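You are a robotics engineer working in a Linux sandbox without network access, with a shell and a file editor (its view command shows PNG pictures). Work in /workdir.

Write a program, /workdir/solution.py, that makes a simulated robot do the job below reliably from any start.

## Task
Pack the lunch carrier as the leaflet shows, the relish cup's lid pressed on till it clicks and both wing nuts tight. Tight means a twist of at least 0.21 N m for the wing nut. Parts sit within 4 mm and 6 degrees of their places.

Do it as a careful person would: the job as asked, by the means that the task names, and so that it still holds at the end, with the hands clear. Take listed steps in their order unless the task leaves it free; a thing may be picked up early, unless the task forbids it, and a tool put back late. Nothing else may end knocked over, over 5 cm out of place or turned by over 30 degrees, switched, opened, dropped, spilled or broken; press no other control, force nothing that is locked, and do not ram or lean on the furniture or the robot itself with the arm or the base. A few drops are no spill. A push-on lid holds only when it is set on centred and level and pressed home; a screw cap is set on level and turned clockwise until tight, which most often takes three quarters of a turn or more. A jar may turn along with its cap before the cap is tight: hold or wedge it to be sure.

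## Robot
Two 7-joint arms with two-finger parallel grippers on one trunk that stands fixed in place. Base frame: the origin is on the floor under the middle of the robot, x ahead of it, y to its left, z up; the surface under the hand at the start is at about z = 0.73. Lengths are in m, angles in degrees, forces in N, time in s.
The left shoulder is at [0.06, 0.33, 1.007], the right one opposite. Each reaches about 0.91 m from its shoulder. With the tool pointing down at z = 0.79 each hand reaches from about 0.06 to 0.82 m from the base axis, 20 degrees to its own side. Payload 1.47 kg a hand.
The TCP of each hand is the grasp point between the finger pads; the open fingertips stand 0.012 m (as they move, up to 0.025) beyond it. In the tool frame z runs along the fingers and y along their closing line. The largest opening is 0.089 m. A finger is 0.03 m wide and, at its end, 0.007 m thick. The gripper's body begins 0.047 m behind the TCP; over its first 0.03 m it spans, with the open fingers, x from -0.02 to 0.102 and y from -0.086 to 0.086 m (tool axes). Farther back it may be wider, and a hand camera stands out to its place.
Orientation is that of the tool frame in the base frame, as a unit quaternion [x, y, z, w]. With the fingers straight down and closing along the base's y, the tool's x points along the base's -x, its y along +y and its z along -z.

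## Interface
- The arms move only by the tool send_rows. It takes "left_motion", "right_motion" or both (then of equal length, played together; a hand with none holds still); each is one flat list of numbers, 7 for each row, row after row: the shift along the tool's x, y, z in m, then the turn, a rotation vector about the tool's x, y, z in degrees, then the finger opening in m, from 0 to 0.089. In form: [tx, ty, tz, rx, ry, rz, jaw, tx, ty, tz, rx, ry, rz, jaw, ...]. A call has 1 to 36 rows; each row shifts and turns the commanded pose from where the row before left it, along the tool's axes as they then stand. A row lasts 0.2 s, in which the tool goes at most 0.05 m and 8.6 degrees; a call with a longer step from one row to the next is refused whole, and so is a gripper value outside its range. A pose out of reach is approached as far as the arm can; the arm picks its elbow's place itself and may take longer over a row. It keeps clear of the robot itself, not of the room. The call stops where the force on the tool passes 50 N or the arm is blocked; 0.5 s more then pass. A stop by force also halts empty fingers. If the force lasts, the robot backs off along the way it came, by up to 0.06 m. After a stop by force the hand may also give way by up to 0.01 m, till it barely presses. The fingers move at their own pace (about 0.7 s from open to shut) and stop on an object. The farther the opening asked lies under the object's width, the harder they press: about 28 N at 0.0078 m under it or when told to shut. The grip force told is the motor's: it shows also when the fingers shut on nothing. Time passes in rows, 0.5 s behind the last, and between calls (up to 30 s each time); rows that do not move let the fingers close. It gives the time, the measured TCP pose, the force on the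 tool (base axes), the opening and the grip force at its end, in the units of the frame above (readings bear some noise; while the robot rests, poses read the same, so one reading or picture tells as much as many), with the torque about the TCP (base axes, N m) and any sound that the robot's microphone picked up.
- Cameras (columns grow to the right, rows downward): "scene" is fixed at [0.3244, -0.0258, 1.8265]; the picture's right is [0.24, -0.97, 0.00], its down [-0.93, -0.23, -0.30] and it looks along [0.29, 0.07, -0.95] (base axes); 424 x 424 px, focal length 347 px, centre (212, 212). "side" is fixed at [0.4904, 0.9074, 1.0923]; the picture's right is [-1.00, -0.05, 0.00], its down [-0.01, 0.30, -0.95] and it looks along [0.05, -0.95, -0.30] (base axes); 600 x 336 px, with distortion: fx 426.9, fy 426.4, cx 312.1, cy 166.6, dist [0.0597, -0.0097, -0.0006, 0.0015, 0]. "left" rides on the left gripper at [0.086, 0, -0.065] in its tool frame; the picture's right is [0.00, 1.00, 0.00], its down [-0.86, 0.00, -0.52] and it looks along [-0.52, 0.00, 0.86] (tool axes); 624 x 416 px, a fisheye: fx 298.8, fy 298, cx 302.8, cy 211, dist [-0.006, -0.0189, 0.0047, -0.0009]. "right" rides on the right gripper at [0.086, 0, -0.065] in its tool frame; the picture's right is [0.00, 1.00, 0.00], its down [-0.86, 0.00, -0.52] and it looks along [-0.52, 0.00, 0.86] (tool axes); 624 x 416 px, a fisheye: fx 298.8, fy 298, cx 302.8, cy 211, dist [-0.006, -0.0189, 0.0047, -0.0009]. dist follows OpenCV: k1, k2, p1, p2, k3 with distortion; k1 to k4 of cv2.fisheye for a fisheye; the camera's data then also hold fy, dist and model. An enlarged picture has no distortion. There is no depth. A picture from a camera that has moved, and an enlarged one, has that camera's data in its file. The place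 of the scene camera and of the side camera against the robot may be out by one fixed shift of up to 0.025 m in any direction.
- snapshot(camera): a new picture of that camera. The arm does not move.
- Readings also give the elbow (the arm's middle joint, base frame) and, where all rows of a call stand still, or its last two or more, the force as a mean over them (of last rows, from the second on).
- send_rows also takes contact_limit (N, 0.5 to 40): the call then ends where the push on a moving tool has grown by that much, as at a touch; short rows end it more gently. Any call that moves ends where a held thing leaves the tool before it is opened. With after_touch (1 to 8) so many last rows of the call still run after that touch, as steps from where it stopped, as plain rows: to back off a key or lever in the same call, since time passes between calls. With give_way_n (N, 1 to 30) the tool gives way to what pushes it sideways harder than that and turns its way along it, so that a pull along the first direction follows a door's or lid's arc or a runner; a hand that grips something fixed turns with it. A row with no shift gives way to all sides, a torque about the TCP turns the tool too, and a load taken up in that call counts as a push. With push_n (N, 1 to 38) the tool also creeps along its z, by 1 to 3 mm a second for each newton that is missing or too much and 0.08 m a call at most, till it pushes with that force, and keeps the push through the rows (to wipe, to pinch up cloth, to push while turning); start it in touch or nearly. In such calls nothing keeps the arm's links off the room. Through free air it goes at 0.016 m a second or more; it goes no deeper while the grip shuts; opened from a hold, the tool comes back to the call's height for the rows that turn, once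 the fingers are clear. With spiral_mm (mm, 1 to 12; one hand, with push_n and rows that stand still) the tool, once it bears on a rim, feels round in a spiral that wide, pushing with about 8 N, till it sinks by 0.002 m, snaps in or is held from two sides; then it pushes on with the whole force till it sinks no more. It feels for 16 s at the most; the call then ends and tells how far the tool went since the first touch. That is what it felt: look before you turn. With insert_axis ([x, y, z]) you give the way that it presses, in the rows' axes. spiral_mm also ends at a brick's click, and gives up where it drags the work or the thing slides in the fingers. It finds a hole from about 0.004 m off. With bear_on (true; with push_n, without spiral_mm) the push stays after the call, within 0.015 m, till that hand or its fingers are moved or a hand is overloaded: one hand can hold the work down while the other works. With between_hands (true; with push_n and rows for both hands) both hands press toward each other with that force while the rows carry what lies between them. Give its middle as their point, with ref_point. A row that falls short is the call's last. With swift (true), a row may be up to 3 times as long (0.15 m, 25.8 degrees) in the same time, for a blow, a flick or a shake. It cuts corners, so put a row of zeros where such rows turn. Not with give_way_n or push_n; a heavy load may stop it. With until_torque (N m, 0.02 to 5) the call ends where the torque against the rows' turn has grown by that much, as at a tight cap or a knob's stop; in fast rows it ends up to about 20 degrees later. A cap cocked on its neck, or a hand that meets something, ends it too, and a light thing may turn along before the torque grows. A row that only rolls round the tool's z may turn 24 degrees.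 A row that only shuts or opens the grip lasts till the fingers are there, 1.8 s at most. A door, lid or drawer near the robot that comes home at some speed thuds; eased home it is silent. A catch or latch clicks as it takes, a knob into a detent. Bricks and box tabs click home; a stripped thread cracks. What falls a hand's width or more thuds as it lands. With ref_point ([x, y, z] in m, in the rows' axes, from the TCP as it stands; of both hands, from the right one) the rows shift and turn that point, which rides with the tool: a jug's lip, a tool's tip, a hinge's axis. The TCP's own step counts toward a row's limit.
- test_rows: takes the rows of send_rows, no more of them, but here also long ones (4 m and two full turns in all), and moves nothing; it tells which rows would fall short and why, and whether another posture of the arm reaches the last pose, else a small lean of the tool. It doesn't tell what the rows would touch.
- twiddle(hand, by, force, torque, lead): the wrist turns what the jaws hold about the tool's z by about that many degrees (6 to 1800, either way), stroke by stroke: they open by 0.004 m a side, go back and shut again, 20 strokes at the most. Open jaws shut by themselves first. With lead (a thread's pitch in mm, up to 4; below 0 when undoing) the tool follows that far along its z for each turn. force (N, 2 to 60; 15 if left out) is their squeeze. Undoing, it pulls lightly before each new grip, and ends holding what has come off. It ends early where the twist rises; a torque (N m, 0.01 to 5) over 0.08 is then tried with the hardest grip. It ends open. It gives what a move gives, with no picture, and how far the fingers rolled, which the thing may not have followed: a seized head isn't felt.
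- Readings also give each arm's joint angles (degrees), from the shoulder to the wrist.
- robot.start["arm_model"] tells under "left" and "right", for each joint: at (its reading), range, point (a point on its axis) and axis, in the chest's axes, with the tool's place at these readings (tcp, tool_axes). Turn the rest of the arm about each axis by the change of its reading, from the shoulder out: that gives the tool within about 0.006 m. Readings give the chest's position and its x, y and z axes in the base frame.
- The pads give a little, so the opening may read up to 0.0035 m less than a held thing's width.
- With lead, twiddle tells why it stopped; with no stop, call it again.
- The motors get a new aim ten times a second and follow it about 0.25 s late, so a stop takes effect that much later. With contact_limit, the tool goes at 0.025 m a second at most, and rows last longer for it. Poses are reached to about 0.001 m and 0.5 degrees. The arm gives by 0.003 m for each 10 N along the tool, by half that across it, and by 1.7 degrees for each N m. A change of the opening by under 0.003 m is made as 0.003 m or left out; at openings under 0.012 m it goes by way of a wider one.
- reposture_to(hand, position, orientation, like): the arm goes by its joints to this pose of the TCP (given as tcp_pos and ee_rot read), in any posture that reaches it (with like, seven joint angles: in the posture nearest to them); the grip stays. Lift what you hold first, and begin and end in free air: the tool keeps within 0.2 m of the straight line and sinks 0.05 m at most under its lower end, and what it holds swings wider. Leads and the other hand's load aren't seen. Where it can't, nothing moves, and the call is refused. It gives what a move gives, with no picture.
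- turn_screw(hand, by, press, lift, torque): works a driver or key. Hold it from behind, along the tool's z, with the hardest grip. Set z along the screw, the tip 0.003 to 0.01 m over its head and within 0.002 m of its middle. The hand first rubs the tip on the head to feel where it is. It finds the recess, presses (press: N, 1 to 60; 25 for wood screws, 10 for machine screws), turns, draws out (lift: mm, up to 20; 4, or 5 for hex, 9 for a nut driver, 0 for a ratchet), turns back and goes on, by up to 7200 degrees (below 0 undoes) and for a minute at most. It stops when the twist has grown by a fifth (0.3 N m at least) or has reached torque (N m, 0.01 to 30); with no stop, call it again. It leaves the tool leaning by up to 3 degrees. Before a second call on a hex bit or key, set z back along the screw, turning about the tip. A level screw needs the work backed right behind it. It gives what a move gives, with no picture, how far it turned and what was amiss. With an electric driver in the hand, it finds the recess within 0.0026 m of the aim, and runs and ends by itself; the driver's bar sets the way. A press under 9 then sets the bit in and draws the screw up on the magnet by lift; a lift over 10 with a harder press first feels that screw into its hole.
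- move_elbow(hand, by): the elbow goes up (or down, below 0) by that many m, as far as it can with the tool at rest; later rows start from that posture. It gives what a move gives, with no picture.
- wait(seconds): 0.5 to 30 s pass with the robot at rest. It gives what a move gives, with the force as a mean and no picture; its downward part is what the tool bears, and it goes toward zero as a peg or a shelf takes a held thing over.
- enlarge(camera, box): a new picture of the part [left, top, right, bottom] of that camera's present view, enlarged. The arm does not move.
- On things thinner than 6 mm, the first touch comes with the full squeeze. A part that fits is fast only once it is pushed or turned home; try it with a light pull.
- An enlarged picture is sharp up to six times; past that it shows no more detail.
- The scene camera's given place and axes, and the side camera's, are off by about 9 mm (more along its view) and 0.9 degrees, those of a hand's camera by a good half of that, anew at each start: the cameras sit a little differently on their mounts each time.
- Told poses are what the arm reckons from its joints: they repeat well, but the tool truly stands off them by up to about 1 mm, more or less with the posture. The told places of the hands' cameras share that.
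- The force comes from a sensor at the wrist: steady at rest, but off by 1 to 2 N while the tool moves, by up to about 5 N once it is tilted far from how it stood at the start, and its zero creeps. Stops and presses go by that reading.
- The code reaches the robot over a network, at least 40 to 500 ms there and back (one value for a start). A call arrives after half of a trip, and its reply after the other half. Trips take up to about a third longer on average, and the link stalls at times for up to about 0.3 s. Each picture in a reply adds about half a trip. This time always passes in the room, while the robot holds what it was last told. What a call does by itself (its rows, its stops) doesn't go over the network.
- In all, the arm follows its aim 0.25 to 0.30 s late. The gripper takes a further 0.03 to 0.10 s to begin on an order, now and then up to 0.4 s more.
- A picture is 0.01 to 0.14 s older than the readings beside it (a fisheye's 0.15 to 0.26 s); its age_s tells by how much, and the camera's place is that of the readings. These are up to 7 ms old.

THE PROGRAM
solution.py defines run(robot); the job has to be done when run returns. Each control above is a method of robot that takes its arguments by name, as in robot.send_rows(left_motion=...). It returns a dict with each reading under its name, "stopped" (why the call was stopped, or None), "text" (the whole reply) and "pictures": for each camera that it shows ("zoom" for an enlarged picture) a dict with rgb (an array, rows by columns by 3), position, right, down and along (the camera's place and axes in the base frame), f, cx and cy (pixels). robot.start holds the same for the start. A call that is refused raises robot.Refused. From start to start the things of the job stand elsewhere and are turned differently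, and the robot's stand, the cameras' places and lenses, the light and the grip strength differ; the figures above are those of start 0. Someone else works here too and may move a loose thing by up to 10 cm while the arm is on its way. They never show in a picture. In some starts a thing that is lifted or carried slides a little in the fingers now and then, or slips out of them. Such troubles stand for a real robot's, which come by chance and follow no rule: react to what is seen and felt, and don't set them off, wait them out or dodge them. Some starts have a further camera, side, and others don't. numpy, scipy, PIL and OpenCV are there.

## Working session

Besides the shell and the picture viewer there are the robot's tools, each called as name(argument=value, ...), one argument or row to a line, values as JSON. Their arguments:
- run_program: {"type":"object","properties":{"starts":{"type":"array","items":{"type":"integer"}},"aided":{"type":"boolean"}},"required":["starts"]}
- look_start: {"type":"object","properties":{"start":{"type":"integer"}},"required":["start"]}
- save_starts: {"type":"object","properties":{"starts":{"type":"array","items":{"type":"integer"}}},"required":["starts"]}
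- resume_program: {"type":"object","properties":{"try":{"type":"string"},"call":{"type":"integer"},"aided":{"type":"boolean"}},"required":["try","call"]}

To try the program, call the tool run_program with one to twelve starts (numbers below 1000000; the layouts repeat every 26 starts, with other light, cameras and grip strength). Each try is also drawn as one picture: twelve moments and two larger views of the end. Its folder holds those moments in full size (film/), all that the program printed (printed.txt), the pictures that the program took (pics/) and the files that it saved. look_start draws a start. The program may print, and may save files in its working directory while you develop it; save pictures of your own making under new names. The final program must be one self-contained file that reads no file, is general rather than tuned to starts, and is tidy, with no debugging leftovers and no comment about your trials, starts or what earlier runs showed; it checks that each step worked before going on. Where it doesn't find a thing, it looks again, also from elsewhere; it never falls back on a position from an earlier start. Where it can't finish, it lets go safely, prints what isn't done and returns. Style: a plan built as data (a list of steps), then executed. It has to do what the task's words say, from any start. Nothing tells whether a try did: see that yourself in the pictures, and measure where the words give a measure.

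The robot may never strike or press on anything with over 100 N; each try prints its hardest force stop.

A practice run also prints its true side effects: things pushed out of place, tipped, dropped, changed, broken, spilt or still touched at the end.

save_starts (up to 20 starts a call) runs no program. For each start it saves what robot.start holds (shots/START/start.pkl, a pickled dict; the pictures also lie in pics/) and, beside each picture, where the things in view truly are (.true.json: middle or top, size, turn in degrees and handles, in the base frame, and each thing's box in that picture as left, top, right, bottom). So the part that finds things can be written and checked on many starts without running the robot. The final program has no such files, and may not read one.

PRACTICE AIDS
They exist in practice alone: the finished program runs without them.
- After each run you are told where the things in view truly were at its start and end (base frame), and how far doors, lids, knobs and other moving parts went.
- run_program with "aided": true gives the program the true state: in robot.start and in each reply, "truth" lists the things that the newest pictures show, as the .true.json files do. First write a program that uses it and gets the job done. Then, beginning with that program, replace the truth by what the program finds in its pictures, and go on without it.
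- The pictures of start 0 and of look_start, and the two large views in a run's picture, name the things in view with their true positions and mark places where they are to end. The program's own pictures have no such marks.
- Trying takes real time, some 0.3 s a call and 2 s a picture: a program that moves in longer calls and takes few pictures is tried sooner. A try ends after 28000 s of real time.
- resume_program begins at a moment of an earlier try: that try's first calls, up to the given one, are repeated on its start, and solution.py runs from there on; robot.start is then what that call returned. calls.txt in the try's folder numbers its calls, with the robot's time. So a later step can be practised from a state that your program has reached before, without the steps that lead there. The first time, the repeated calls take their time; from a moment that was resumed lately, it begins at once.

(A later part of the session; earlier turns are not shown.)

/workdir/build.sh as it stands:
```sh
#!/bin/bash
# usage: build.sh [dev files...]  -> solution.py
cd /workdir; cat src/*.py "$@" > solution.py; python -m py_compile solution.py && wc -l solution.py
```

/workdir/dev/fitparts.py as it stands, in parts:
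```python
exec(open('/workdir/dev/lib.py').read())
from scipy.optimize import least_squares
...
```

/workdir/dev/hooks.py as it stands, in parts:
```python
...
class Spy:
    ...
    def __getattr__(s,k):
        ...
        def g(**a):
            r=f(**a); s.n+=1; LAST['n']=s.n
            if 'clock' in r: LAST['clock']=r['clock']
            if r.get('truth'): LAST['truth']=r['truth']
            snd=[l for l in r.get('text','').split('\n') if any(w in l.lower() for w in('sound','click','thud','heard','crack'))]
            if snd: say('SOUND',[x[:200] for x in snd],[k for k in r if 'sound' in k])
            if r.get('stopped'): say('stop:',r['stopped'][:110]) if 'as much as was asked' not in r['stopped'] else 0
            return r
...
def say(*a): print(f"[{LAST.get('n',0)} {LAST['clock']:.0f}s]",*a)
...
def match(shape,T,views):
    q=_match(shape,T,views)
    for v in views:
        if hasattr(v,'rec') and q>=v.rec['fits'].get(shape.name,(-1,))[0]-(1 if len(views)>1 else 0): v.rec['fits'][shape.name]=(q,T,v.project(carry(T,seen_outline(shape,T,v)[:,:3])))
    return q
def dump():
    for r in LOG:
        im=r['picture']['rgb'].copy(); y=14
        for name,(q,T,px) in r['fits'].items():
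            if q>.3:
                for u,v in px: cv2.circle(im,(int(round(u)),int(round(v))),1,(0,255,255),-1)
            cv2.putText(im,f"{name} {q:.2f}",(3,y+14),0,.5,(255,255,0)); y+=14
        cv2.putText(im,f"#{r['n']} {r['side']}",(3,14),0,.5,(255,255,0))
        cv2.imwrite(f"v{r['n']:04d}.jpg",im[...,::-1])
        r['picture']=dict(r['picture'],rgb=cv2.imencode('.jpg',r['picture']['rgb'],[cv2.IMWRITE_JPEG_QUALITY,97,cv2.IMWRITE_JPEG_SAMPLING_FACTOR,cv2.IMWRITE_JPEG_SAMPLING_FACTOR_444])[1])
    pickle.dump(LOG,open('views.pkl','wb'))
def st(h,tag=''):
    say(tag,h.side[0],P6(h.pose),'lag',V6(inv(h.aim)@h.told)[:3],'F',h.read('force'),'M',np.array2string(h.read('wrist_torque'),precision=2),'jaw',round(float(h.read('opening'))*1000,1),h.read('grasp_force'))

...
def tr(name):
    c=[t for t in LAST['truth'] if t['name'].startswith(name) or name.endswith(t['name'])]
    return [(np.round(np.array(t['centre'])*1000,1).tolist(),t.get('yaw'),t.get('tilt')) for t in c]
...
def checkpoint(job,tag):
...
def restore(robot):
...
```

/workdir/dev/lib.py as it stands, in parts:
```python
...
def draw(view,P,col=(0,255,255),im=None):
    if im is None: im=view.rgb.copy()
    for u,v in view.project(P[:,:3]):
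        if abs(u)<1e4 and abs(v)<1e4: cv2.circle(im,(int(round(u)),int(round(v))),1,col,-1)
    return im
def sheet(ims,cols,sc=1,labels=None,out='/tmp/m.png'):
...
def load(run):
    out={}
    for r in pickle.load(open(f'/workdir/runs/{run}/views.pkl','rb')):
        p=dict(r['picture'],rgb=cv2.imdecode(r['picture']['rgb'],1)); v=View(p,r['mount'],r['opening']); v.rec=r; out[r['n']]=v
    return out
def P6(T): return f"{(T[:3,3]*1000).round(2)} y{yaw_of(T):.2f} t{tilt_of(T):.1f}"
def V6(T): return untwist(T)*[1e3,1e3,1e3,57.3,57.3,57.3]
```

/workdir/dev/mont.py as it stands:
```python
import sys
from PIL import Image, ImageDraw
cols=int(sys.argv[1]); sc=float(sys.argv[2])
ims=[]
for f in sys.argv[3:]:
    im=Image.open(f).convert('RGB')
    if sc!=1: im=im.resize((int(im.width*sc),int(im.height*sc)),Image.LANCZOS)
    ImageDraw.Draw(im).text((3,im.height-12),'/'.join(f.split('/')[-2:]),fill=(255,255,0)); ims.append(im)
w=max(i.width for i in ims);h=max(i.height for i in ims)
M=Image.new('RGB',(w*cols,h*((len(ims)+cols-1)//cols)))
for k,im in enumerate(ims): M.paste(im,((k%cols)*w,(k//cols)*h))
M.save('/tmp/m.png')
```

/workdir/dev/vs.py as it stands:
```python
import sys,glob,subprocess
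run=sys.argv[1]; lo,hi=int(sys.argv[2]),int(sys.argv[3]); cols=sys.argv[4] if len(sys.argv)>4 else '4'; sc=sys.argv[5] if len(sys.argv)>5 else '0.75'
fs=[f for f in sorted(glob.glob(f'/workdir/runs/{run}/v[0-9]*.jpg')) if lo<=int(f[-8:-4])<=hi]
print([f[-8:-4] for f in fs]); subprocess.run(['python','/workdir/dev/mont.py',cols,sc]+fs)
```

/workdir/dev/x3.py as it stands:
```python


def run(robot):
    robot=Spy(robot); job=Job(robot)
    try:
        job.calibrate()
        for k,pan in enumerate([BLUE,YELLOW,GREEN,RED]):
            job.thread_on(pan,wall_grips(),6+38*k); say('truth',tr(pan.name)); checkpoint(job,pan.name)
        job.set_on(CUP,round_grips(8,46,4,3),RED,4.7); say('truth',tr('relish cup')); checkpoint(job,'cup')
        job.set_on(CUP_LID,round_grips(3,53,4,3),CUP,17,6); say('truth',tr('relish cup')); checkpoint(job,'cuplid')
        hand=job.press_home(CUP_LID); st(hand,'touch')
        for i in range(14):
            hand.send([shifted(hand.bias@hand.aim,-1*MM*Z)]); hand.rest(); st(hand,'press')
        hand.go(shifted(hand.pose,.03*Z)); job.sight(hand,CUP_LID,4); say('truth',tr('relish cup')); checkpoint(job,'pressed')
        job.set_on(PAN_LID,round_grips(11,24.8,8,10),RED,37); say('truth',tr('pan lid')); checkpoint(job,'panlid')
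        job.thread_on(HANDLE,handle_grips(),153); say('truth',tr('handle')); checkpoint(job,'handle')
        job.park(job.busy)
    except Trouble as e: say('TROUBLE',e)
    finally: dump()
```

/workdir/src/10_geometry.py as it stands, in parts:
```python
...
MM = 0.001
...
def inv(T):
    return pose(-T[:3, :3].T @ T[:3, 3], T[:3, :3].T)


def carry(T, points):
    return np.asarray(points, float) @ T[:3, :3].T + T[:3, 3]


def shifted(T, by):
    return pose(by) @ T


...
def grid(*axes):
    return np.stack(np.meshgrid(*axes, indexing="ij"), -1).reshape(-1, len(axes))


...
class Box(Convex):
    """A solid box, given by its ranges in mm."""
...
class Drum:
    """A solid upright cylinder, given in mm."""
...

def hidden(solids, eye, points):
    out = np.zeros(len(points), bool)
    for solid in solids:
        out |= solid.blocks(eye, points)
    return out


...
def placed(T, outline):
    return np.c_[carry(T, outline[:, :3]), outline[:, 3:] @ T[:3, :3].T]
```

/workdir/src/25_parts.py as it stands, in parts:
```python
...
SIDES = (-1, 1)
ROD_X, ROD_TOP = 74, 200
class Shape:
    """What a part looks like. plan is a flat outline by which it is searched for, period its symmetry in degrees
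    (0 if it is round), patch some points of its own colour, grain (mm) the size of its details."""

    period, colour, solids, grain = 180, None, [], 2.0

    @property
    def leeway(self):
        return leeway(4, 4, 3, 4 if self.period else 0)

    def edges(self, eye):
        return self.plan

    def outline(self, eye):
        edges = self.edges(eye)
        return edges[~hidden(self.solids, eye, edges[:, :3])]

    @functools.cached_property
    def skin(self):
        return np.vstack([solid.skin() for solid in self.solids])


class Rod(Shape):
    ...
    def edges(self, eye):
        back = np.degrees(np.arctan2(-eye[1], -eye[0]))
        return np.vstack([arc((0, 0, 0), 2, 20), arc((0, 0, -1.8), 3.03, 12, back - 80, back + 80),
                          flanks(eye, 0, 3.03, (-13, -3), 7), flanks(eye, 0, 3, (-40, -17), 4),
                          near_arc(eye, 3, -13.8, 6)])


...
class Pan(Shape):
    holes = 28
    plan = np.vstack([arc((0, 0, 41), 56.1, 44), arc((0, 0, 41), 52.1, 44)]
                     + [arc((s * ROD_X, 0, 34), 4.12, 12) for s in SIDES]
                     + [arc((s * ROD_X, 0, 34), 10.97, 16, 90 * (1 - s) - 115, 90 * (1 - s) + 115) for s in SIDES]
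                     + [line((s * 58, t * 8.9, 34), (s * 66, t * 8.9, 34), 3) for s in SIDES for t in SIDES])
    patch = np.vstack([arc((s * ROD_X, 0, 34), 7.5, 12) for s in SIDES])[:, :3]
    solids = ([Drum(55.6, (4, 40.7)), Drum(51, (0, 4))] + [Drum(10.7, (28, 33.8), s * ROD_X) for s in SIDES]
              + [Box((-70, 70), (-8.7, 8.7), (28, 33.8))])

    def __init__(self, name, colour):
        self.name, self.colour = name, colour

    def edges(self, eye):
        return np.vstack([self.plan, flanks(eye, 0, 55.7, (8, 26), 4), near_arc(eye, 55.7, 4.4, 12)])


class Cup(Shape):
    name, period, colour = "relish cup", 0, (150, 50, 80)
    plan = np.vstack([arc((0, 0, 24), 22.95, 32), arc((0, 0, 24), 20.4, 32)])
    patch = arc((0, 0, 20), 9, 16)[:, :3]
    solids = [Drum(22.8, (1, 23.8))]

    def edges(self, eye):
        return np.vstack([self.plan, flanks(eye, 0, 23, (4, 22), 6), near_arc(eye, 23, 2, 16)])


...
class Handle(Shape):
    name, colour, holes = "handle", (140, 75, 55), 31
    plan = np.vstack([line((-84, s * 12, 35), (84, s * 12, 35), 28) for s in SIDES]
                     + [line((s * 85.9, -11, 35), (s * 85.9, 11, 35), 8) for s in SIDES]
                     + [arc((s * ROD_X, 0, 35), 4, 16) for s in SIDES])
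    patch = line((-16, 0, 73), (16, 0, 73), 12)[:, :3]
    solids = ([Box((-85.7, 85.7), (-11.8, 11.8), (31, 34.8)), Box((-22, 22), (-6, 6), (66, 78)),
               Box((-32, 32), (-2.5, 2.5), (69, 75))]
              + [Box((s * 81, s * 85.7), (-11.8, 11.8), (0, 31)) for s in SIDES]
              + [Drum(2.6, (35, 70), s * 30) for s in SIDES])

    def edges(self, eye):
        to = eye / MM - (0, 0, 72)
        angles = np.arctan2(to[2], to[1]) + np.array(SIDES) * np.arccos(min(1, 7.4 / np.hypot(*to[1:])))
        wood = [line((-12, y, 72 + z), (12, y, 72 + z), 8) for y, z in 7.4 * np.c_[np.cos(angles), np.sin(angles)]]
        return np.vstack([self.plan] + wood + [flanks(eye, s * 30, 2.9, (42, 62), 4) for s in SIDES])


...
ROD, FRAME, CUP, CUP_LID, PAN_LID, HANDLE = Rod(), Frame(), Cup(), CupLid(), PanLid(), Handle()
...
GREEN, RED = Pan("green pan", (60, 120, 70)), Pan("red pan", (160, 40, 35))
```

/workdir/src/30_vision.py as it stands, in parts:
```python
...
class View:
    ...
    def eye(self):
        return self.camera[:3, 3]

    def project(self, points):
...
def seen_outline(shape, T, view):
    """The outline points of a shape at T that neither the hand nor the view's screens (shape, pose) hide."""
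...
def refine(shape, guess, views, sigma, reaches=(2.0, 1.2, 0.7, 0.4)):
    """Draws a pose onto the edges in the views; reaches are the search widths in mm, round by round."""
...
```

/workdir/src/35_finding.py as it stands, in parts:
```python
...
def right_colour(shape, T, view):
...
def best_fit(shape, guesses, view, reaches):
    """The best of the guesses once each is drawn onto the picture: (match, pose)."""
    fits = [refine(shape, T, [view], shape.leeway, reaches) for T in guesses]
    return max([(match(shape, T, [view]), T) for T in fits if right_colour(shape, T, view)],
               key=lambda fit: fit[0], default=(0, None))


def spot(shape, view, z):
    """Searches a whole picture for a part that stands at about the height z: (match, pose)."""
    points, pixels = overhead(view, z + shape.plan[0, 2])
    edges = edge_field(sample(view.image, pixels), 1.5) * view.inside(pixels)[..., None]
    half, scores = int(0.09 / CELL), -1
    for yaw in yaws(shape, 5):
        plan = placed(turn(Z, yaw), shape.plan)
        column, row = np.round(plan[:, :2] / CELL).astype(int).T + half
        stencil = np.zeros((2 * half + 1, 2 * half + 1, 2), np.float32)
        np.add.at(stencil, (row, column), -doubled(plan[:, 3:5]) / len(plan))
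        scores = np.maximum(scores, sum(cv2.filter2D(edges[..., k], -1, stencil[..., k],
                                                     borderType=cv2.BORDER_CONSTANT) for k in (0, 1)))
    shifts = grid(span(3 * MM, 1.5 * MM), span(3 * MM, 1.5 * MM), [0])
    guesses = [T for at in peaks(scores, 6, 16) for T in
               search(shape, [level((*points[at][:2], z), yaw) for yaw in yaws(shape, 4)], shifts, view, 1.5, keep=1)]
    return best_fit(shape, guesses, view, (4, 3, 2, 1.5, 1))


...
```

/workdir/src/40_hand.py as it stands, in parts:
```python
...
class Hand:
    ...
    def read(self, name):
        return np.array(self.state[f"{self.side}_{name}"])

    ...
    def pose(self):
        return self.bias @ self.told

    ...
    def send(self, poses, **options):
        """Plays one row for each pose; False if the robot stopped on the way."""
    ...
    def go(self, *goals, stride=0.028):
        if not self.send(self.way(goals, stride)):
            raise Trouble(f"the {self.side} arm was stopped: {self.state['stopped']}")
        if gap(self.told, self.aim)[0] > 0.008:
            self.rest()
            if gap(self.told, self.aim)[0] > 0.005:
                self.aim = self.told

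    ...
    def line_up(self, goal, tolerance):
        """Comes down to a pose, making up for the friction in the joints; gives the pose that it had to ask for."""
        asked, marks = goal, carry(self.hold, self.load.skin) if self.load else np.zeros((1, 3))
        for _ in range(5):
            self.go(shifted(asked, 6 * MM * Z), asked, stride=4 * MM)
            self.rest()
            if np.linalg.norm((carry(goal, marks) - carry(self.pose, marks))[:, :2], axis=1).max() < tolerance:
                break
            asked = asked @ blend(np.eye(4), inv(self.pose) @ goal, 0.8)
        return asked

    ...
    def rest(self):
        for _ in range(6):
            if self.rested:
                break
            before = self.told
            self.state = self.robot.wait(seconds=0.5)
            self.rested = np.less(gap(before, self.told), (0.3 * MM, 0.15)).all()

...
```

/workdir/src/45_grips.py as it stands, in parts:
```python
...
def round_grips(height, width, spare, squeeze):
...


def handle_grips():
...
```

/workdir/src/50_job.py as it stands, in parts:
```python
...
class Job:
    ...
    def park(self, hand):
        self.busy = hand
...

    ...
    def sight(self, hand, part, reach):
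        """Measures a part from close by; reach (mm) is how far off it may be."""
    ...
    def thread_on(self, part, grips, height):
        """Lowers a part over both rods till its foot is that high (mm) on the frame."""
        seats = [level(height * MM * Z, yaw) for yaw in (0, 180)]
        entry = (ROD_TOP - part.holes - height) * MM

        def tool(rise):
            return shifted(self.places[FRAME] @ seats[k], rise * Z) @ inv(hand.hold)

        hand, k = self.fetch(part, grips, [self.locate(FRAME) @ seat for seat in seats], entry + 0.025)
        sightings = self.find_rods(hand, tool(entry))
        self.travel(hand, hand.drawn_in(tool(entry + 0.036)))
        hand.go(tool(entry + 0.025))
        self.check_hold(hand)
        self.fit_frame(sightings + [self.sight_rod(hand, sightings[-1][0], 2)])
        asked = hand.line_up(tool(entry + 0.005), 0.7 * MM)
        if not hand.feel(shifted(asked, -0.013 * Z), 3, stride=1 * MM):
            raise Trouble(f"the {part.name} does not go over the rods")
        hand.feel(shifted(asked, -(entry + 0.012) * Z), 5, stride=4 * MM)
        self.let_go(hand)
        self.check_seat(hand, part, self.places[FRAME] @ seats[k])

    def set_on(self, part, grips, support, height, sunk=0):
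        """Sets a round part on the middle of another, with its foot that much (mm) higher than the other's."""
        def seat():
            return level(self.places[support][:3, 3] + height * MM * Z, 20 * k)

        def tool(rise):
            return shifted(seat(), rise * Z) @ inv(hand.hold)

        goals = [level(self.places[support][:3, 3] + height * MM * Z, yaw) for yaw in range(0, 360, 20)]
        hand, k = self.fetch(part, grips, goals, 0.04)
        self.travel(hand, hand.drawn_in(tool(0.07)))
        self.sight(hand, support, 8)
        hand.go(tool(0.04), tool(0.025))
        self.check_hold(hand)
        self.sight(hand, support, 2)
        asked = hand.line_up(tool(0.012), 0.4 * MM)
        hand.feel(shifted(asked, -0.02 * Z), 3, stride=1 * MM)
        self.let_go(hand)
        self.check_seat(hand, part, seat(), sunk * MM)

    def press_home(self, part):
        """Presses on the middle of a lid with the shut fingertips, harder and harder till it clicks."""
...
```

View /tmp/m.png

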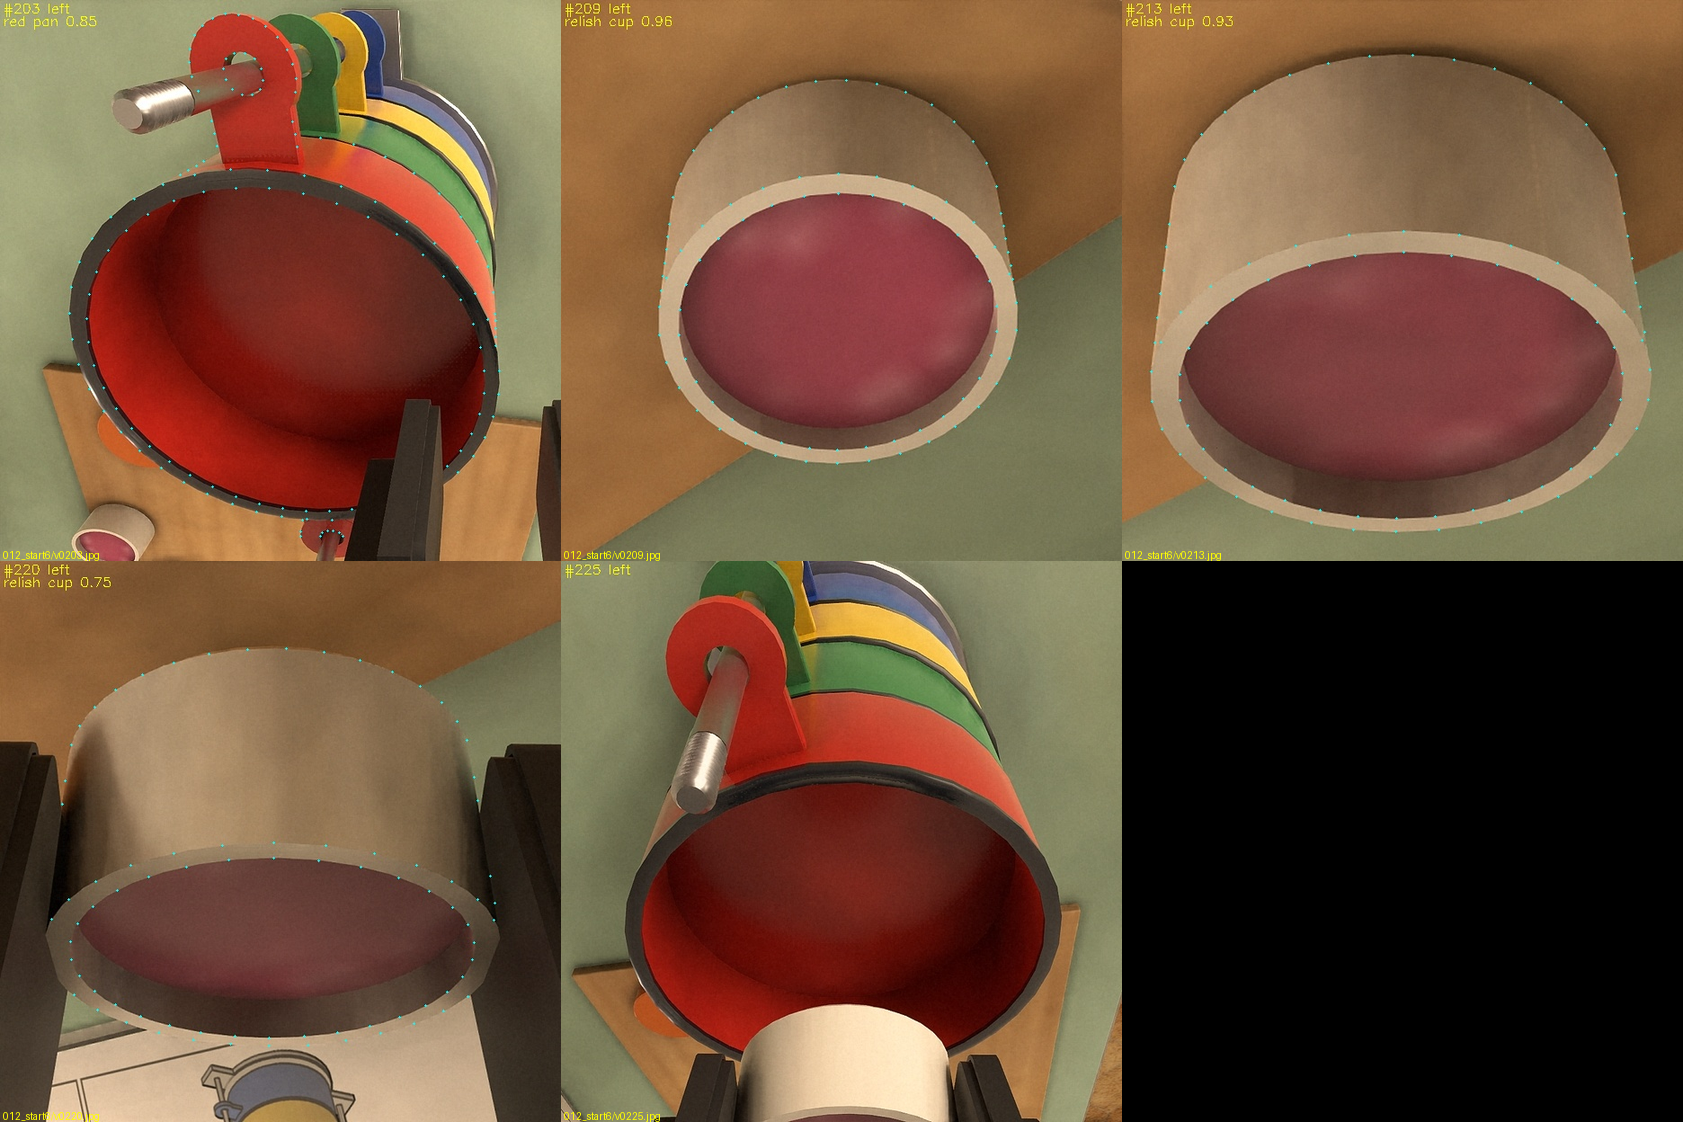

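```bash
cd /workdir && cat > /tmp/a.py <<'EOF'
exec(open('/workdir/dev/lib.py').read())
V=load('012_start6'); v=V[220]; q,T,_=v.rec['fits']['relish cup']
print(P6(T), V6(inv(v.tool)@T), v.focal)
ims=[]
for sig,re in ((leeway(4,4,3,0),(3,2,1.2,.7,.4)),(leeway(4,4,8,0),(3,3,2,2,1.2,1.2,.7,.4)),):
    T2=refine(CUP,T,[v],sig,re); print(P6(T2),match(CUP,T2,[v]))
    o=placed(T2,seen_outline(CUP,T2,v)); px,n,f=v.edges(o,14); r=((px-v.project(o[:,:3]))*n).sum(1); print(np.where(f,r,99).round(0))
    ims.append(draw(v,placed(T2,CUP.outline(carry(inv(T2),v.eye)))))
sheet(ims,2,1.3)
v=V[225]; print(v.rec['fits'].keys())
EOF
python /tmp/a.py
```

```text
[768.47 287.42 760.96] y0.02 t0.4 [   2.95    0.06   33.9   -56.42 -155.1     8.04] [1224.1 1224.1]
[768.48 287.42 760.96] y0.02 t0.4 0.7465310776996116
[12.  0. -0. -0.  0.  0. 99.  1. -1. -0.  0.  0.  0.  0. -0. -1. -0. -0. -0. 11. 10.  0. -6. 10. 10. 11.  0. -0. -0. -0.  3. -1.  0.  0.  0.  0. -0. -0. -0.  0.  0.  0.  0. -0. -0.  2.  2. -0. -0.
 -0. -0. -0. -0. -0. -0. -0.  0.  0. -1. -1. -1. -8. -2.  3.  5.  0. -0. -0. -0. -0. -0. -0. -0. -0.  0.  0.  0.  0.  0.]
[768.48 287.42 760.96] y0.02 t0.4 0.7468220858804572
[12.  0. -0. -0.  0.  0. 99.  1. -1. -0.  0.  0.  0.  0. -0. -1. -0. -0. -0. 11. 10.  0. -6. 10. 10. 11.  0. -0. -0. -0.  3. -1.  0.  0.  0.  0. -0. -0. -0.  0.  0.  0.  0. -0. -0.  2.  2. -0. -0.
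 -0. -0. -0. -0. -0. -0. -0.  0.  0. -1. -1. -1. -8. -2.  3.  5.  0. -0. -0. -0. -0. -0. -0. -0. -0.  0.  0.  0.  0.  0.]
dict_keys([])
```

View /tmp/m.png

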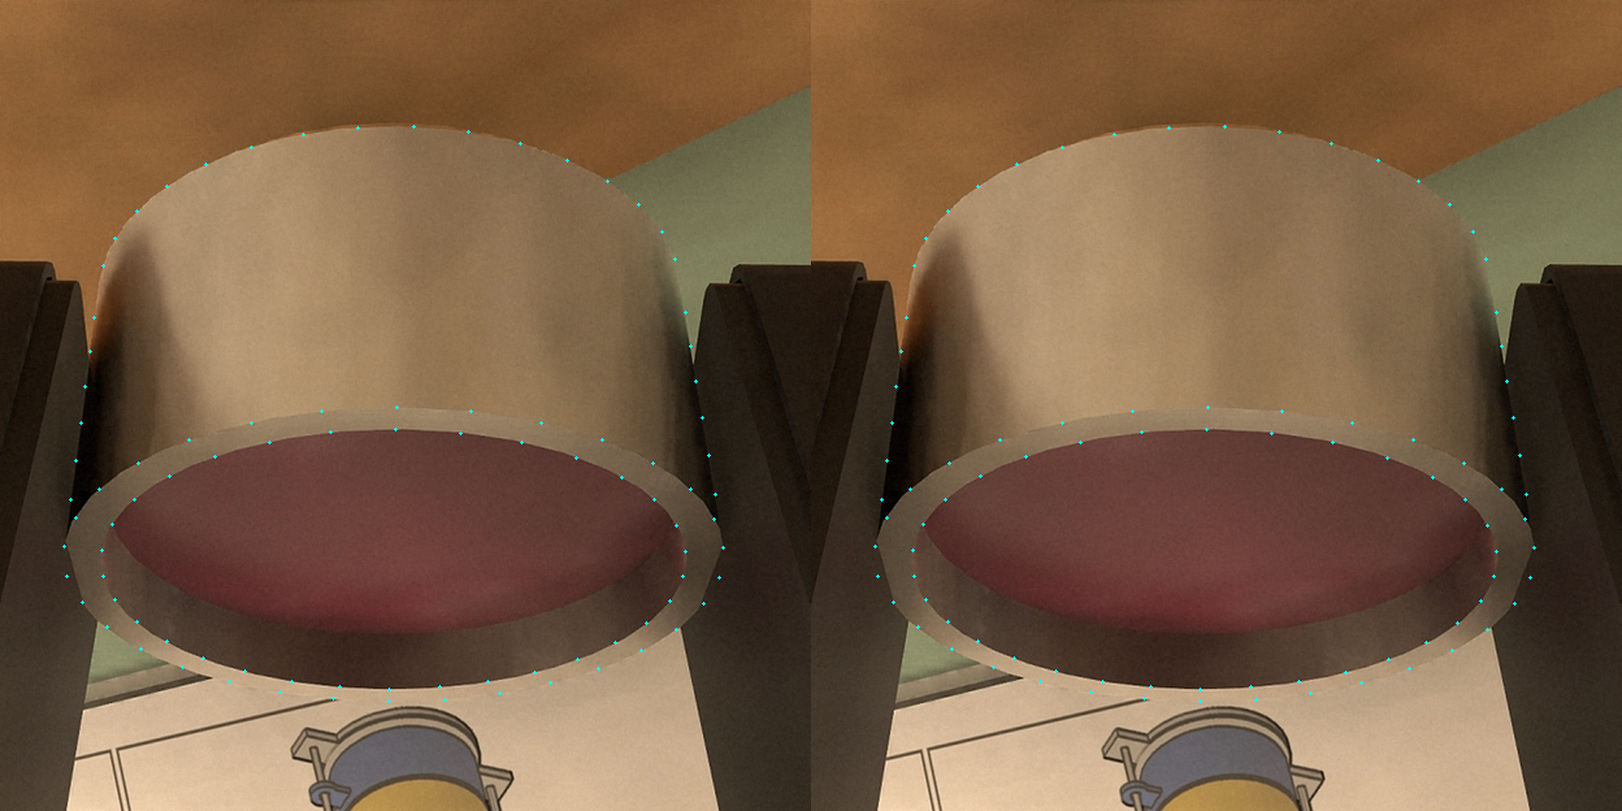

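```bash
cd /workdir && python - <<'EOF'
p='src/35_finding.py'; s=open(p).read()
s=s.replace('''    fits = [refine(shape, T, [view], shape.leeway, reaches) for T in guesses]
    return max([(match(shape, T, [view]), T) for T in fits if right_colour(shape, T, view)],
               key=lambda fit: fit[0], default=(0, None))''','''    fits = [refine(shape, T, [view], shape.leeway, reaches) for T in guesses]
    return max([(match(shape, T, [view]), T) for T in fits], key=lambda fit: fit[0], default=(0, None))''')
s=s.replace('''    return best_fit(shape, guesses, view, (4, 3, 2, 1.5, 1))''','''    return best_fit(shape, [T for T in guesses if right_colour(shape, T, view)], view, (4, 3, 2, 1.5, 1))''')
open(p,'w').write(s)
p='dev/hooks.py'; s=open(p).read()
s=s.replace('''            if r.get('truth')''','''            if k not in('enlarge','snapshot','test_rows'):
                side='left' if 'left_motion' in a or a.get('hand')=='left' else 'right' if 'right_motion' in a or a.get('hand')=='right' else LAST.get('side','left'); LAST['side']=side
                CALLS.append(f"{s.n} {r['clock']:.1f} {k} {side[0]} rows{len(a.get(side+'_motion',[]))//7} { {x:y for x,y in a.items() if 'motion' not in x} } "+' '.join(f"{x[0:3]}={r[side+'_'+x]}" for x in('tcp_pos','ee_rot','force','wrist_torque','opening','grasp_force','joint angles'))+f" {r['stopped'] or ''}")
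            if r.get('truth')''')
s=s.replace("LOG=[];","LOG=[]; CALLS=[];").replace("def dump():","def dump():\n    open('log.txt','w').write('\\n'.join(CALLS))")
s=s.replace("c=[t for t in LAST['truth'] if t['name'].startswith(name) or name.endswith(t['name'])]","c=[t for t in LAST['truth'] if all(w in t['name'] for w in name.split())]")
open(p,'w').write(s)
EOF
cat > dev/x4.py <<'EOF'


def run(robot):
    job=restore(robot)
    try:
        job.set_on(CUP,round_grips(8,46,4,3),RED,4.7); say('truth',tr('relish cup')); checkpoint(job,'cup')
        job.set_on(CUP_LID,round_grips(3,53,4,3),CUP,17,6); say('truth',tr('relish cup')); checkpoint(job,'cuplid')
        hand=job.press_home(CUP_LID); st(hand,'touch')
        for i in range(14):
            hand.send([shifted(hand.bias@hand.aim,-1*MM*Z)]); hand.rest(); say('press',hand.pose[2,3].round(4),hand.read('force'))
        hand.go(shifted(hand.pose,.03*Z)); job.sight(hand,CUP_LID,4); say('truth',tr('relish cup')); checkpoint(job,'pressed')
        job.set_on(PAN_LID,round_grips(11,24.8,8,10),RED,37); say('truth',tr('pan lid')); checkpoint(job,'panlid')
        job.thread_on(HANDLE,handle_grips(),153); say('truth',tr('handle')); checkpoint(job,'handle')
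        job.park(job.busy)
    except Trouble as e: say('TROUBLE',e)
    finally: dump()
EOF
./build.sh dev/hooks.py runs/012_start6/ck_203.txt dev/x4.py
```

```text
1295 solution.py
```

resume_program(
  try="012_start6",
  call=203,
  aided=true,
)

```text
start 6: the program ran to its end; ended at 404 s after 46 calls; force stops 0; side effects: none; picture: runs/013_start6/film.png
truly, at the start (base frame, m): carrier frame middle [0.59, 0.013, 0.83], turned -83.0 degrees; blue lunch pan middle [0.588, -0.349, 0.759], turned 91.0 degrees; yellow lunch pan middle [0.51, 0.429, 0.759], turned 137.0 degrees; green lunch pan middle [0.53, -0.188, 0.759], turned 178.0 degrees; red lunch pan middle [0.56, 0.23, 0.759], turned 0.0 degrees; relish cup middle [0.77, 0.29, 0.75], turned -90.0 degrees; lunch pan lid middle [0.733, 0.385, 0.751], turned -90.0 degrees; carrier handle middle [0.735, -0.21, 0.778], turned -90.0 degrees; relish cup lid middle [0.735, 0.188, 0.744], turned -90.0 degrees; wing nut middle [0.649, -0.225, 0.745], turned -40.0 degrees; wing nut middle [0.76, -0.365, 0.747], turned -90.0 degrees; parts board middle [0.63, 0.305, 0.734], turned -90.0 degrees
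truly, at the end (base frame, m): carrier frame middle [0.59, 0.013, 0.83], turned -83.0 degrees; blue lunch pan middle [0.59, 0.013, 0.757], turned -83.0 degrees; yellow lunch pan middle [0.59, 0.013, 0.795], turned -82.0 degrees; green lunch pan middle [0.591, 0.013, 0.833], turned -83.0 degrees; red lunch pan middle [0.59, 0.013, 0.871], turned -82.0 degrees; relish cup middle [0.59, 0.012, 0.871], turned 29.0 degrees; lunch pan lid middle [0.733, 0.385, 0.751], turned -90.0 degrees; carrier handle middle [0.735, -0.21, 0.778], turned -90.0 degrees; relish cup lid middle [0.735, 0.188, 0.744], turned -90.0 degrees; wing nut middle [0.648, -0.224, 0.745], turned -40.0 degrees; wing nut middle [0.76, -0.365, 0.747], turned -90.0 degrees; parts board middle [0.63, -0.265, 0.734], turned -90.0 degrees; parts board middle [0.63, 0.305, 0.734], turned -90.0 degrees; lunch carrier leaflet middle [0.958, 0.14, 0.863], turned -98.0 degrees
[203 0s] == relish cup left grip [-4.8  4.  34.2] y140.0 t164.0 at [772.7 289.2 737.1] y-0.0 t1.0
[209 345s] sight relish cup [770.2 290.2 737.2] y0.0 t0.4 q0.97
[213 350s] sight relish cup [770.2 289.7 737.4] y0.0 t0.4 q0.93
[215 353s] feel True tool [764.1 292.4 770.3] y139.9 t164.2 F [ 0.1 -0.3  0.1]
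[220 358s] hold vs plan [ 0.6 -0.4  1.1  0.1 -0.   0.1] q0.79 jaw 45.5 17.7
[226 375s] sight red pan [591.1  12.2 850.7] y-82.6 t0.3 q0.84
[230 379s] hold vs plan [ 0.4 -0.3  1.2  0.1  0.   0.1] q0.92 jaw 45.5 17.2
[231 379s] sight red pan [590.9  12.3 850.7] y-82.7 t0.4 q0.66
[243 396s] lined [-0.3 -0.5 -0. ] asked [0.7 1.  0.4]
[244 399s] feel False load [590.8  12.1 858.5] y119.7 t0.1 F [ 0.3 -0.6  0.2]
[249 404s] TROUBLE the relish cup is no longer where it was
```

```bash
cd /workdir && python dev/vs.py 013_start6 226 250 2 1; cut -c1-330 runs/013_start6/log.txt | tail -22
```

```text
['0226', '0230', '0231', '0249']
224 373.9 wait l rows0 {'seconds': 0.5} tcp=[0.5895, 0.0044, 0.958] ee_=[-0.637, 0.758, 0.09, 0.107] for=[-0.1, -0.3, -0.7] wri=[0.04, -0.01, 0.0] ope=0.0455 gra=17.7 joi=[43.6, 38.9, -10.8, 64.1, -7.9, 84.5, -63.9] 
225 375.1 wait l rows0 {'seconds': 0.5} tcp=[0.5894, 0.0044, 0.9581] ee_=[-0.637, 0.758, 0.09, 0.107] for=[0.0, -0.5, -0.5] wri=[0.05, 0.01, 0.0] ope=0.0455 gra=17.8 joi=[43.6, 38.9, -10.8, 64.1, -7.9, 84.5, -63.9] 
227 376.8 send_rows l rows3 {} tcp=[0.589, 0.0046, 0.9141] ee_=[-0.637, 0.758, 0.089, 0.108] for=[0.2, -0.4, 0.1] wri=[0.04, 0.04, 0.0] ope=0.0455 gra=17.8 joi=[45.1, 39.5, -12.7, 70.5, -6.7, 77.5, -63.3] 
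228 378.0 wait l rows0 {'seconds': 0.5} tcp=[0.5889, 0.0049, 0.9133] ee_=[-0.637, 0.758, 0.09, 0.107] for=[0.1, -0.2, -0.5] wri=[0.02, 0.01, 0.0] ope=0.0455 gra=17.8 joi=[45.1, 39.6, -12.6, 70.5, -6.7, 77.5, -63.3] 
229 379.2 wait l rows0 {'seconds': 0.5} tcp=[0.5889, 0.0049, 0.9133] ee_=[-0.637, 0.758, 0.09, 0.107] for=[0.1, -0.4, -0.8] wri=[0.07, 0.02, 0.01] ope=0.0455 gra=17.2 joi=[45.1, 39.6, -12.6, 70.5, -6.7, 77.5, -63.3] 
232 381.4 send_rows l rows4 {} tcp=[0.5888, 0.005, 0.9001] ee_=[-0.637, 0.758, 0.09, 0.107] for=[0.2, -0.4, -0.6] wri=[0.06, 0.03, 0.01] ope=0.0455 gra=17.4 joi=[45.0, 40.0, -12.5, 72.0, -6.8, 75.7, -62.9] 
233 382.6 wait l rows0 {'seconds': 0.5} tcp=[0.5888, 0.0051, 0.8997] ee_=[-0.637, 0.758, 0.09, 0.107] for=[0.2, -0.1, -0.5] wri=[0.01, 0.03, 0.02] ope=0.0455 gra=17.3 joi=[45.0, 40.0, -12.5, 72.1, -6.8, 75.6, -62.9] 
234 383.8 wait l rows0 {'seconds': 0.5} tcp=[0.5888, 0.0051, 0.8997] ee_=[-0.637, 0.758, 0.09, 0.107] for=[0.2, -0.5, -0.5] wri=[0.07, 0.03, 0.02] ope=0.0455 gra=17.3 joi=[45.0, 40.0, -12.5, 72.1, -6.8, 75.6, -62.9] 
235 385.3 send_rows l rows4 {} tcp=[0.5894, 0.0053, 0.9008] ee_=[-0.633, 0.761, 0.09, 0.107] for=[-0.1, -0.5, -0.6] wri=[0.06, 0.0, 0.0] ope=0.0455 gra=17.8 joi=[44.9, 39.9, -12.3, 72.0, -7.0, 75.7, -63.4] 
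236 386.4 wait l rows0 {'seconds': 0.5} tcp=[0.5894, 0.0055, 0.9009] ee_=[-0.634, 0.761, 0.09, 0.107] for=[-0.1, -0.5, -0.5] wri=[0.07, -0.01, 0.0] ope=0.0455 gra=17.5 joi=[44.8, 39.9, -12.3, 72.0, -7.0, 75.7, -63.4] 
237 387.9 send_rows l rows4 {} tcp=[0.59, 0.0067, 0.9008] ee_=[-0.637, 0.758, 0.091, 0.107] for=[0.3, -0.4, -0.7] wri=[0.07, 0.03, 0.02] ope=0.0455 gra=16.6 joi=[44.7, 40.0, -12.3, 71.8, -6.9, 75.9, -63.1] 
238 389.1 wait l rows0 {'seconds': 0.5} tcp=[0.5899, 0.0063, 0.901] ee_=[-0.637, 0.758, 0.091, 0.107] for=[0.0, -0.5, -0.9] wri=[0.07, 0.0, 0.01] ope=0.0455 gra=17.1 joi=[44.7, 40.0, -12.3, 71.7, -6.9, 75.9, -63.1] 
239 390.2 wait l rows0 {'seconds': 0.5} tcp=[0.5899, 0.0063, 0.901] ee_=[-0.637, 0.758, 0.091, 0.107] for=[-0.1, -0.1, -0.6] wri=[0.01, -0.01, 0.0] ope=0.0455 gra=17.7 joi=[44.7, 40.0, -12.3, 71.7, -6.9, 75.9, -63.1] 
240 391.7 send_rows l rows4 {} tcp=[0.59, 0.0065, 0.9011] ee_=[-0.637, 0.758, 0.091, 0.107] for=[-0.3, -0.4, -0.8] wri=[0.06, -0.05, 0.0] ope=0.0455 gra=17.7 joi=[44.6, 40.0, -12.2, 71.8, -7.0, 75.9, -63.1] 
241 392.9 wait l rows0 {'seconds': 0.5} tcp=[0.5899, 0.0065, 0.9013] ee_=[-0.637, 0.758, 0.091, 0.107] for=[0.0, -0.4, -0.7] wri=[0.05, 0.0, 0.01] ope=0.0455 gra=17.9 joi=[44.6, 40.0, -12.2, 71.8, -7.0, 76.0, -63.1] 
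242 394.4 send_rows l rows4 {} tcp=[0.5895, 0.0054, 0.9006] ee_=[-0.633, 0.761, 0.09, 0.107] for=[0.1, -0.3, -0.5] wri=[0.04, 0.0, 0.0] ope=0.0455 gra=17.6 joi=[44.7, 39.9, -12.0, 72.0, -7.1, 75.7, -63.3] 
243 395.5 wait l rows0 {'seconds': 0.5} tcp=[0.5894, 0.0055, 0.9008] ee_=[-0.634, 0.761, 0.09, 0.107] for=[0.3, -0.4, -0.6] wri=[0.05, 0.04, 0.02] ope=0.0455 gra=17.8 joi=[44.7, 39.9, -12.0, 72.0, -7.1, 75.7, -63.3] 
244 398.7 send_rows l rows20 {'contact_limit': 3} tcp=[0.5895, 0.0059, 0.8919] ee_=[-0.634, 0.761, 0.09, 0.107] for=[0.3, -0.6, 0.2] wri=[0.09, 0.06, 0.02] ope=0.0455 gra=17.1 joi=[44.5, 40.2, -11.9, 72.9, -7.2, 74.5, -63.1] stopped in row 12 (left hand): the force on the tool changed by as much as was asked; the commanded pose 
245 399.8 send_rows l rows1 {} tcp=[0.5895, 0.0059, 0.8918] ee_=[-0.633, 0.761, 0.09, 0.107] for=[-0.1, -0.6, -0.4] wri=[0.09, -0.01, 0.0] ope=0.0545 gra=0.1 joi=[44.6, 40.2, -11.9, 72.8, -7.2, 74.5, -63.1] 
246 401.3 send_rows l rows4 {} tcp=[0.5892, 0.0061, 0.9324] ee_=[-0.634, 0.761, 0.09, 0.107] for=[0.3, -0.3, -0.7] wri=[0.07, 0.03, 0.02] ope=0.0545 gra=0.1 joi=[44.3, 38.7, -11.7, 68.6, -7.5, 80.1, -64.0] 
247 402.4 wait l rows0 {'seconds': 0.5} tcp=[0.5892, 0.0061, 0.932] ee_=[-0.634, 0.761, 0.09, 0.107] for=[0.3, -0.5, -0.7] wri=[0.09, 0.03, 0.02] ope=0.0545 gra=0.1 joi=[44.3, 38.8, -11.7, 68.6, -7.5, 80.1, -64.0] 
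248 403.6 wait l rows0 {'seconds': 0.5} tcp=[0.5892, 0.0061, 0.9321] ee_=[-0.634, 0.761, 0.09, 0.107] for=[0.1, -0.6, -0.9] wri=[0.11, 0.01, 0.01] ope=0.0545 gra=0.0 joi=[44.3, 38.8, -11.7, 68.6, -7.5, 80.1, -64.0] 
```

View /tmp/m.png

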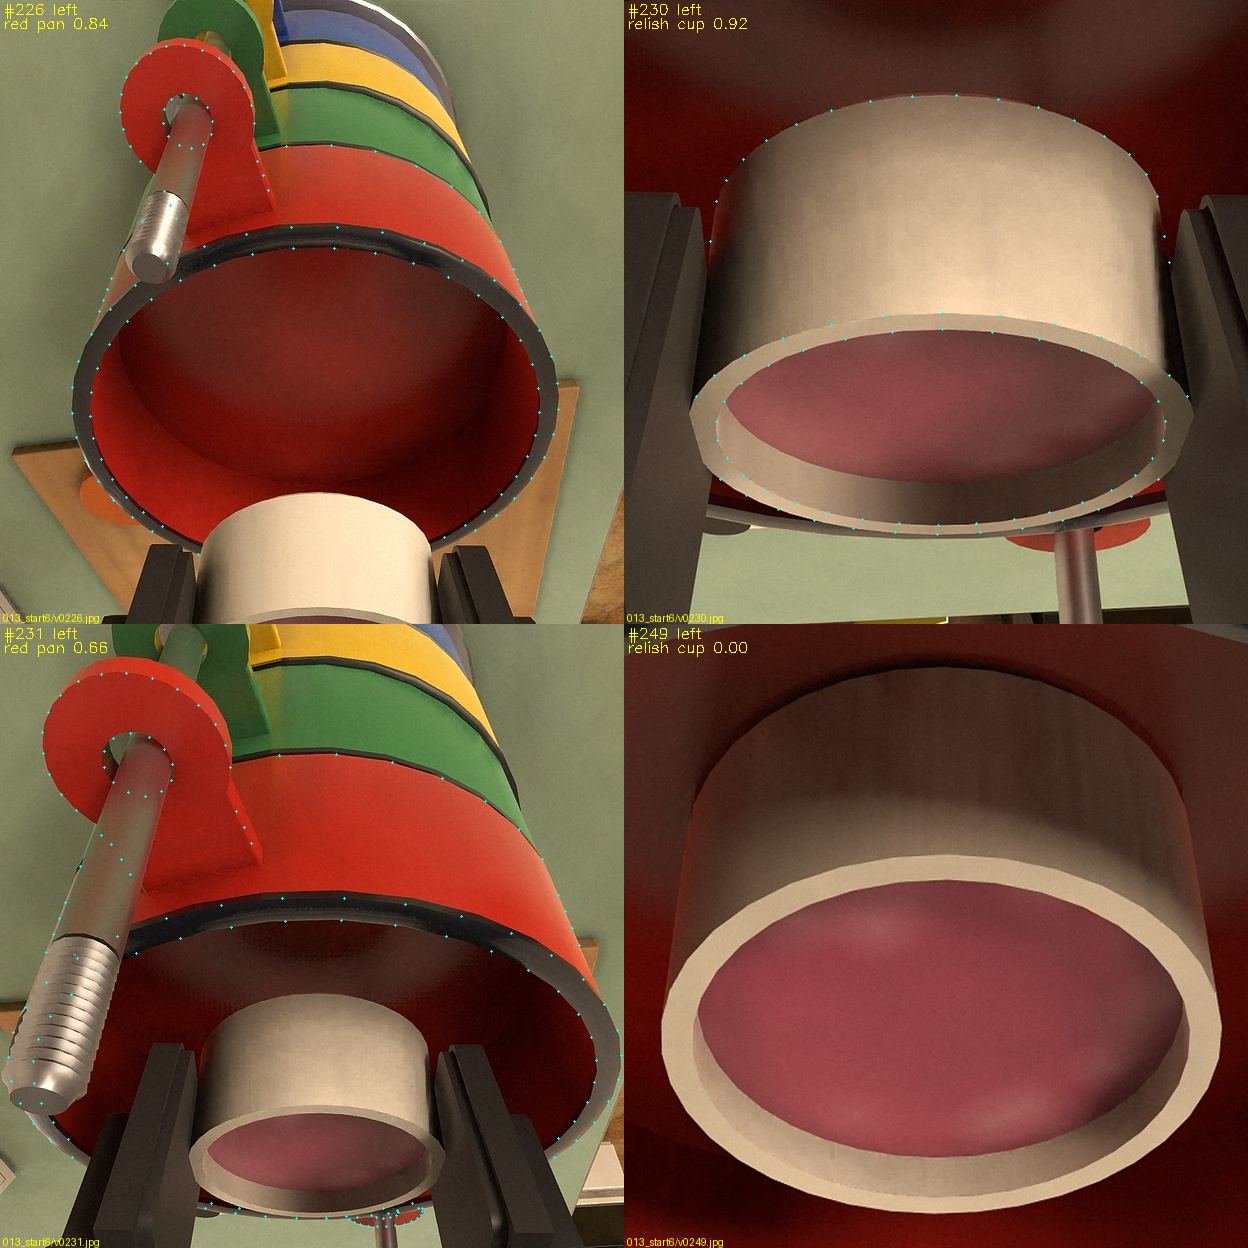

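```bash
cd /workdir && python - <<'EOF'
p='src/10_geometry.py'; s=open(p).read()
s=s.replace('''def hidden(solids, eye, points):''','''class Bowl(Drum):
    """A drum that can be seen into from above, within the inner radius and down to its floor."""

    def __init__(self, radius, z, inner, floor):
        super().__init__(radius, z)
        self.inner, self.floor = inner * MM, floor * MM

    def blocks(self, eye, points):
        mouth = eye + (points - eye) * (self.z[1] - eye[2]) / (points[:, 2:] - eye[2] + 1e-12)
        within = np.maximum(np.hypot(*mouth[:, :2].T), np.hypot(*points[:, :2].T)) < self.inner
        return super().blocks(eye, points) & ~(within & (points[:, 2] > self.floor))


def hidden(solids, eye, points):''')
open(p,'w').write(s)
p='src/25_parts.py'; s=open(p).read()
s=s.replace('''    solids = ([Drum(55.6, (4, 40.7)), Drum(51, (0, 4))] + [Drum(10.7, (28, 33.8), s * ROD_X) for s in SIDES]
              + [Box((-70, 70), (-8.7, 8.7), (28, 33.8))])''','''    solids = ([Bowl(55.6, (4, 40.7), 52, 6), Drum(51, (0, 4))] + [Drum(10.7, (28, 33.8), s * ROD_X) for s in SIDES]
              + [Box((s * 55, s * 70), (-8.7, 8.7), (28, 33.8)) for s in SIDES])''')
s=s.replace('''    period, colour, solids, grain = 180, None, [], 2.0
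''','''    period, colour, solids, grain = 180, None, [], 2.0
    marks = np.zeros((1, 3))
''')
s=s.replace('''    holes = 28
''','''    marks = grid([-ROD_X, ROD_X], [0], [28]) * MM
''').replace('''    name, colour, holes = "handle", (140, 75, 55), 31''','''    name, colour = "handle", (140, 75, 55)
    marks = grid([-ROD_X, ROD_X], [0], [31]) * MM''')
open(p,'w').write(s)
p='src/40_hand.py'; s=open(p).read()
s=s.replace("carry(self.hold, self.load.skin) if self.load else np.zeros((1, 3))","carry(self.hold, self.load.marks) if self.load else np.zeros((1, 3))")
s=s.replace("inv(self.pose) @ goal, 0.8)","inv(self.pose) @ goal, 0.7)")
open(p,'w').write(s)
p='src/50_job.py'; s=open(p).read()
s=s.replace("entry = (ROD_TOP - part.holes - height) * MM","entry = (ROD_TOP - height) * MM - part.marks[0, 2]")
s=s.replace("tool(0.012), 0.4 * MM","tool(0.012), 0.5 * MM")
open(p,'w').write(s)
EOF
sed -i 's/RED,4.7/RED,8/' dev/x4.py dev/x3.py
./build.sh dev/hooks.py runs/012_start6/ck_203.txt dev/x4.py
```

```text
1310 solution.py
```

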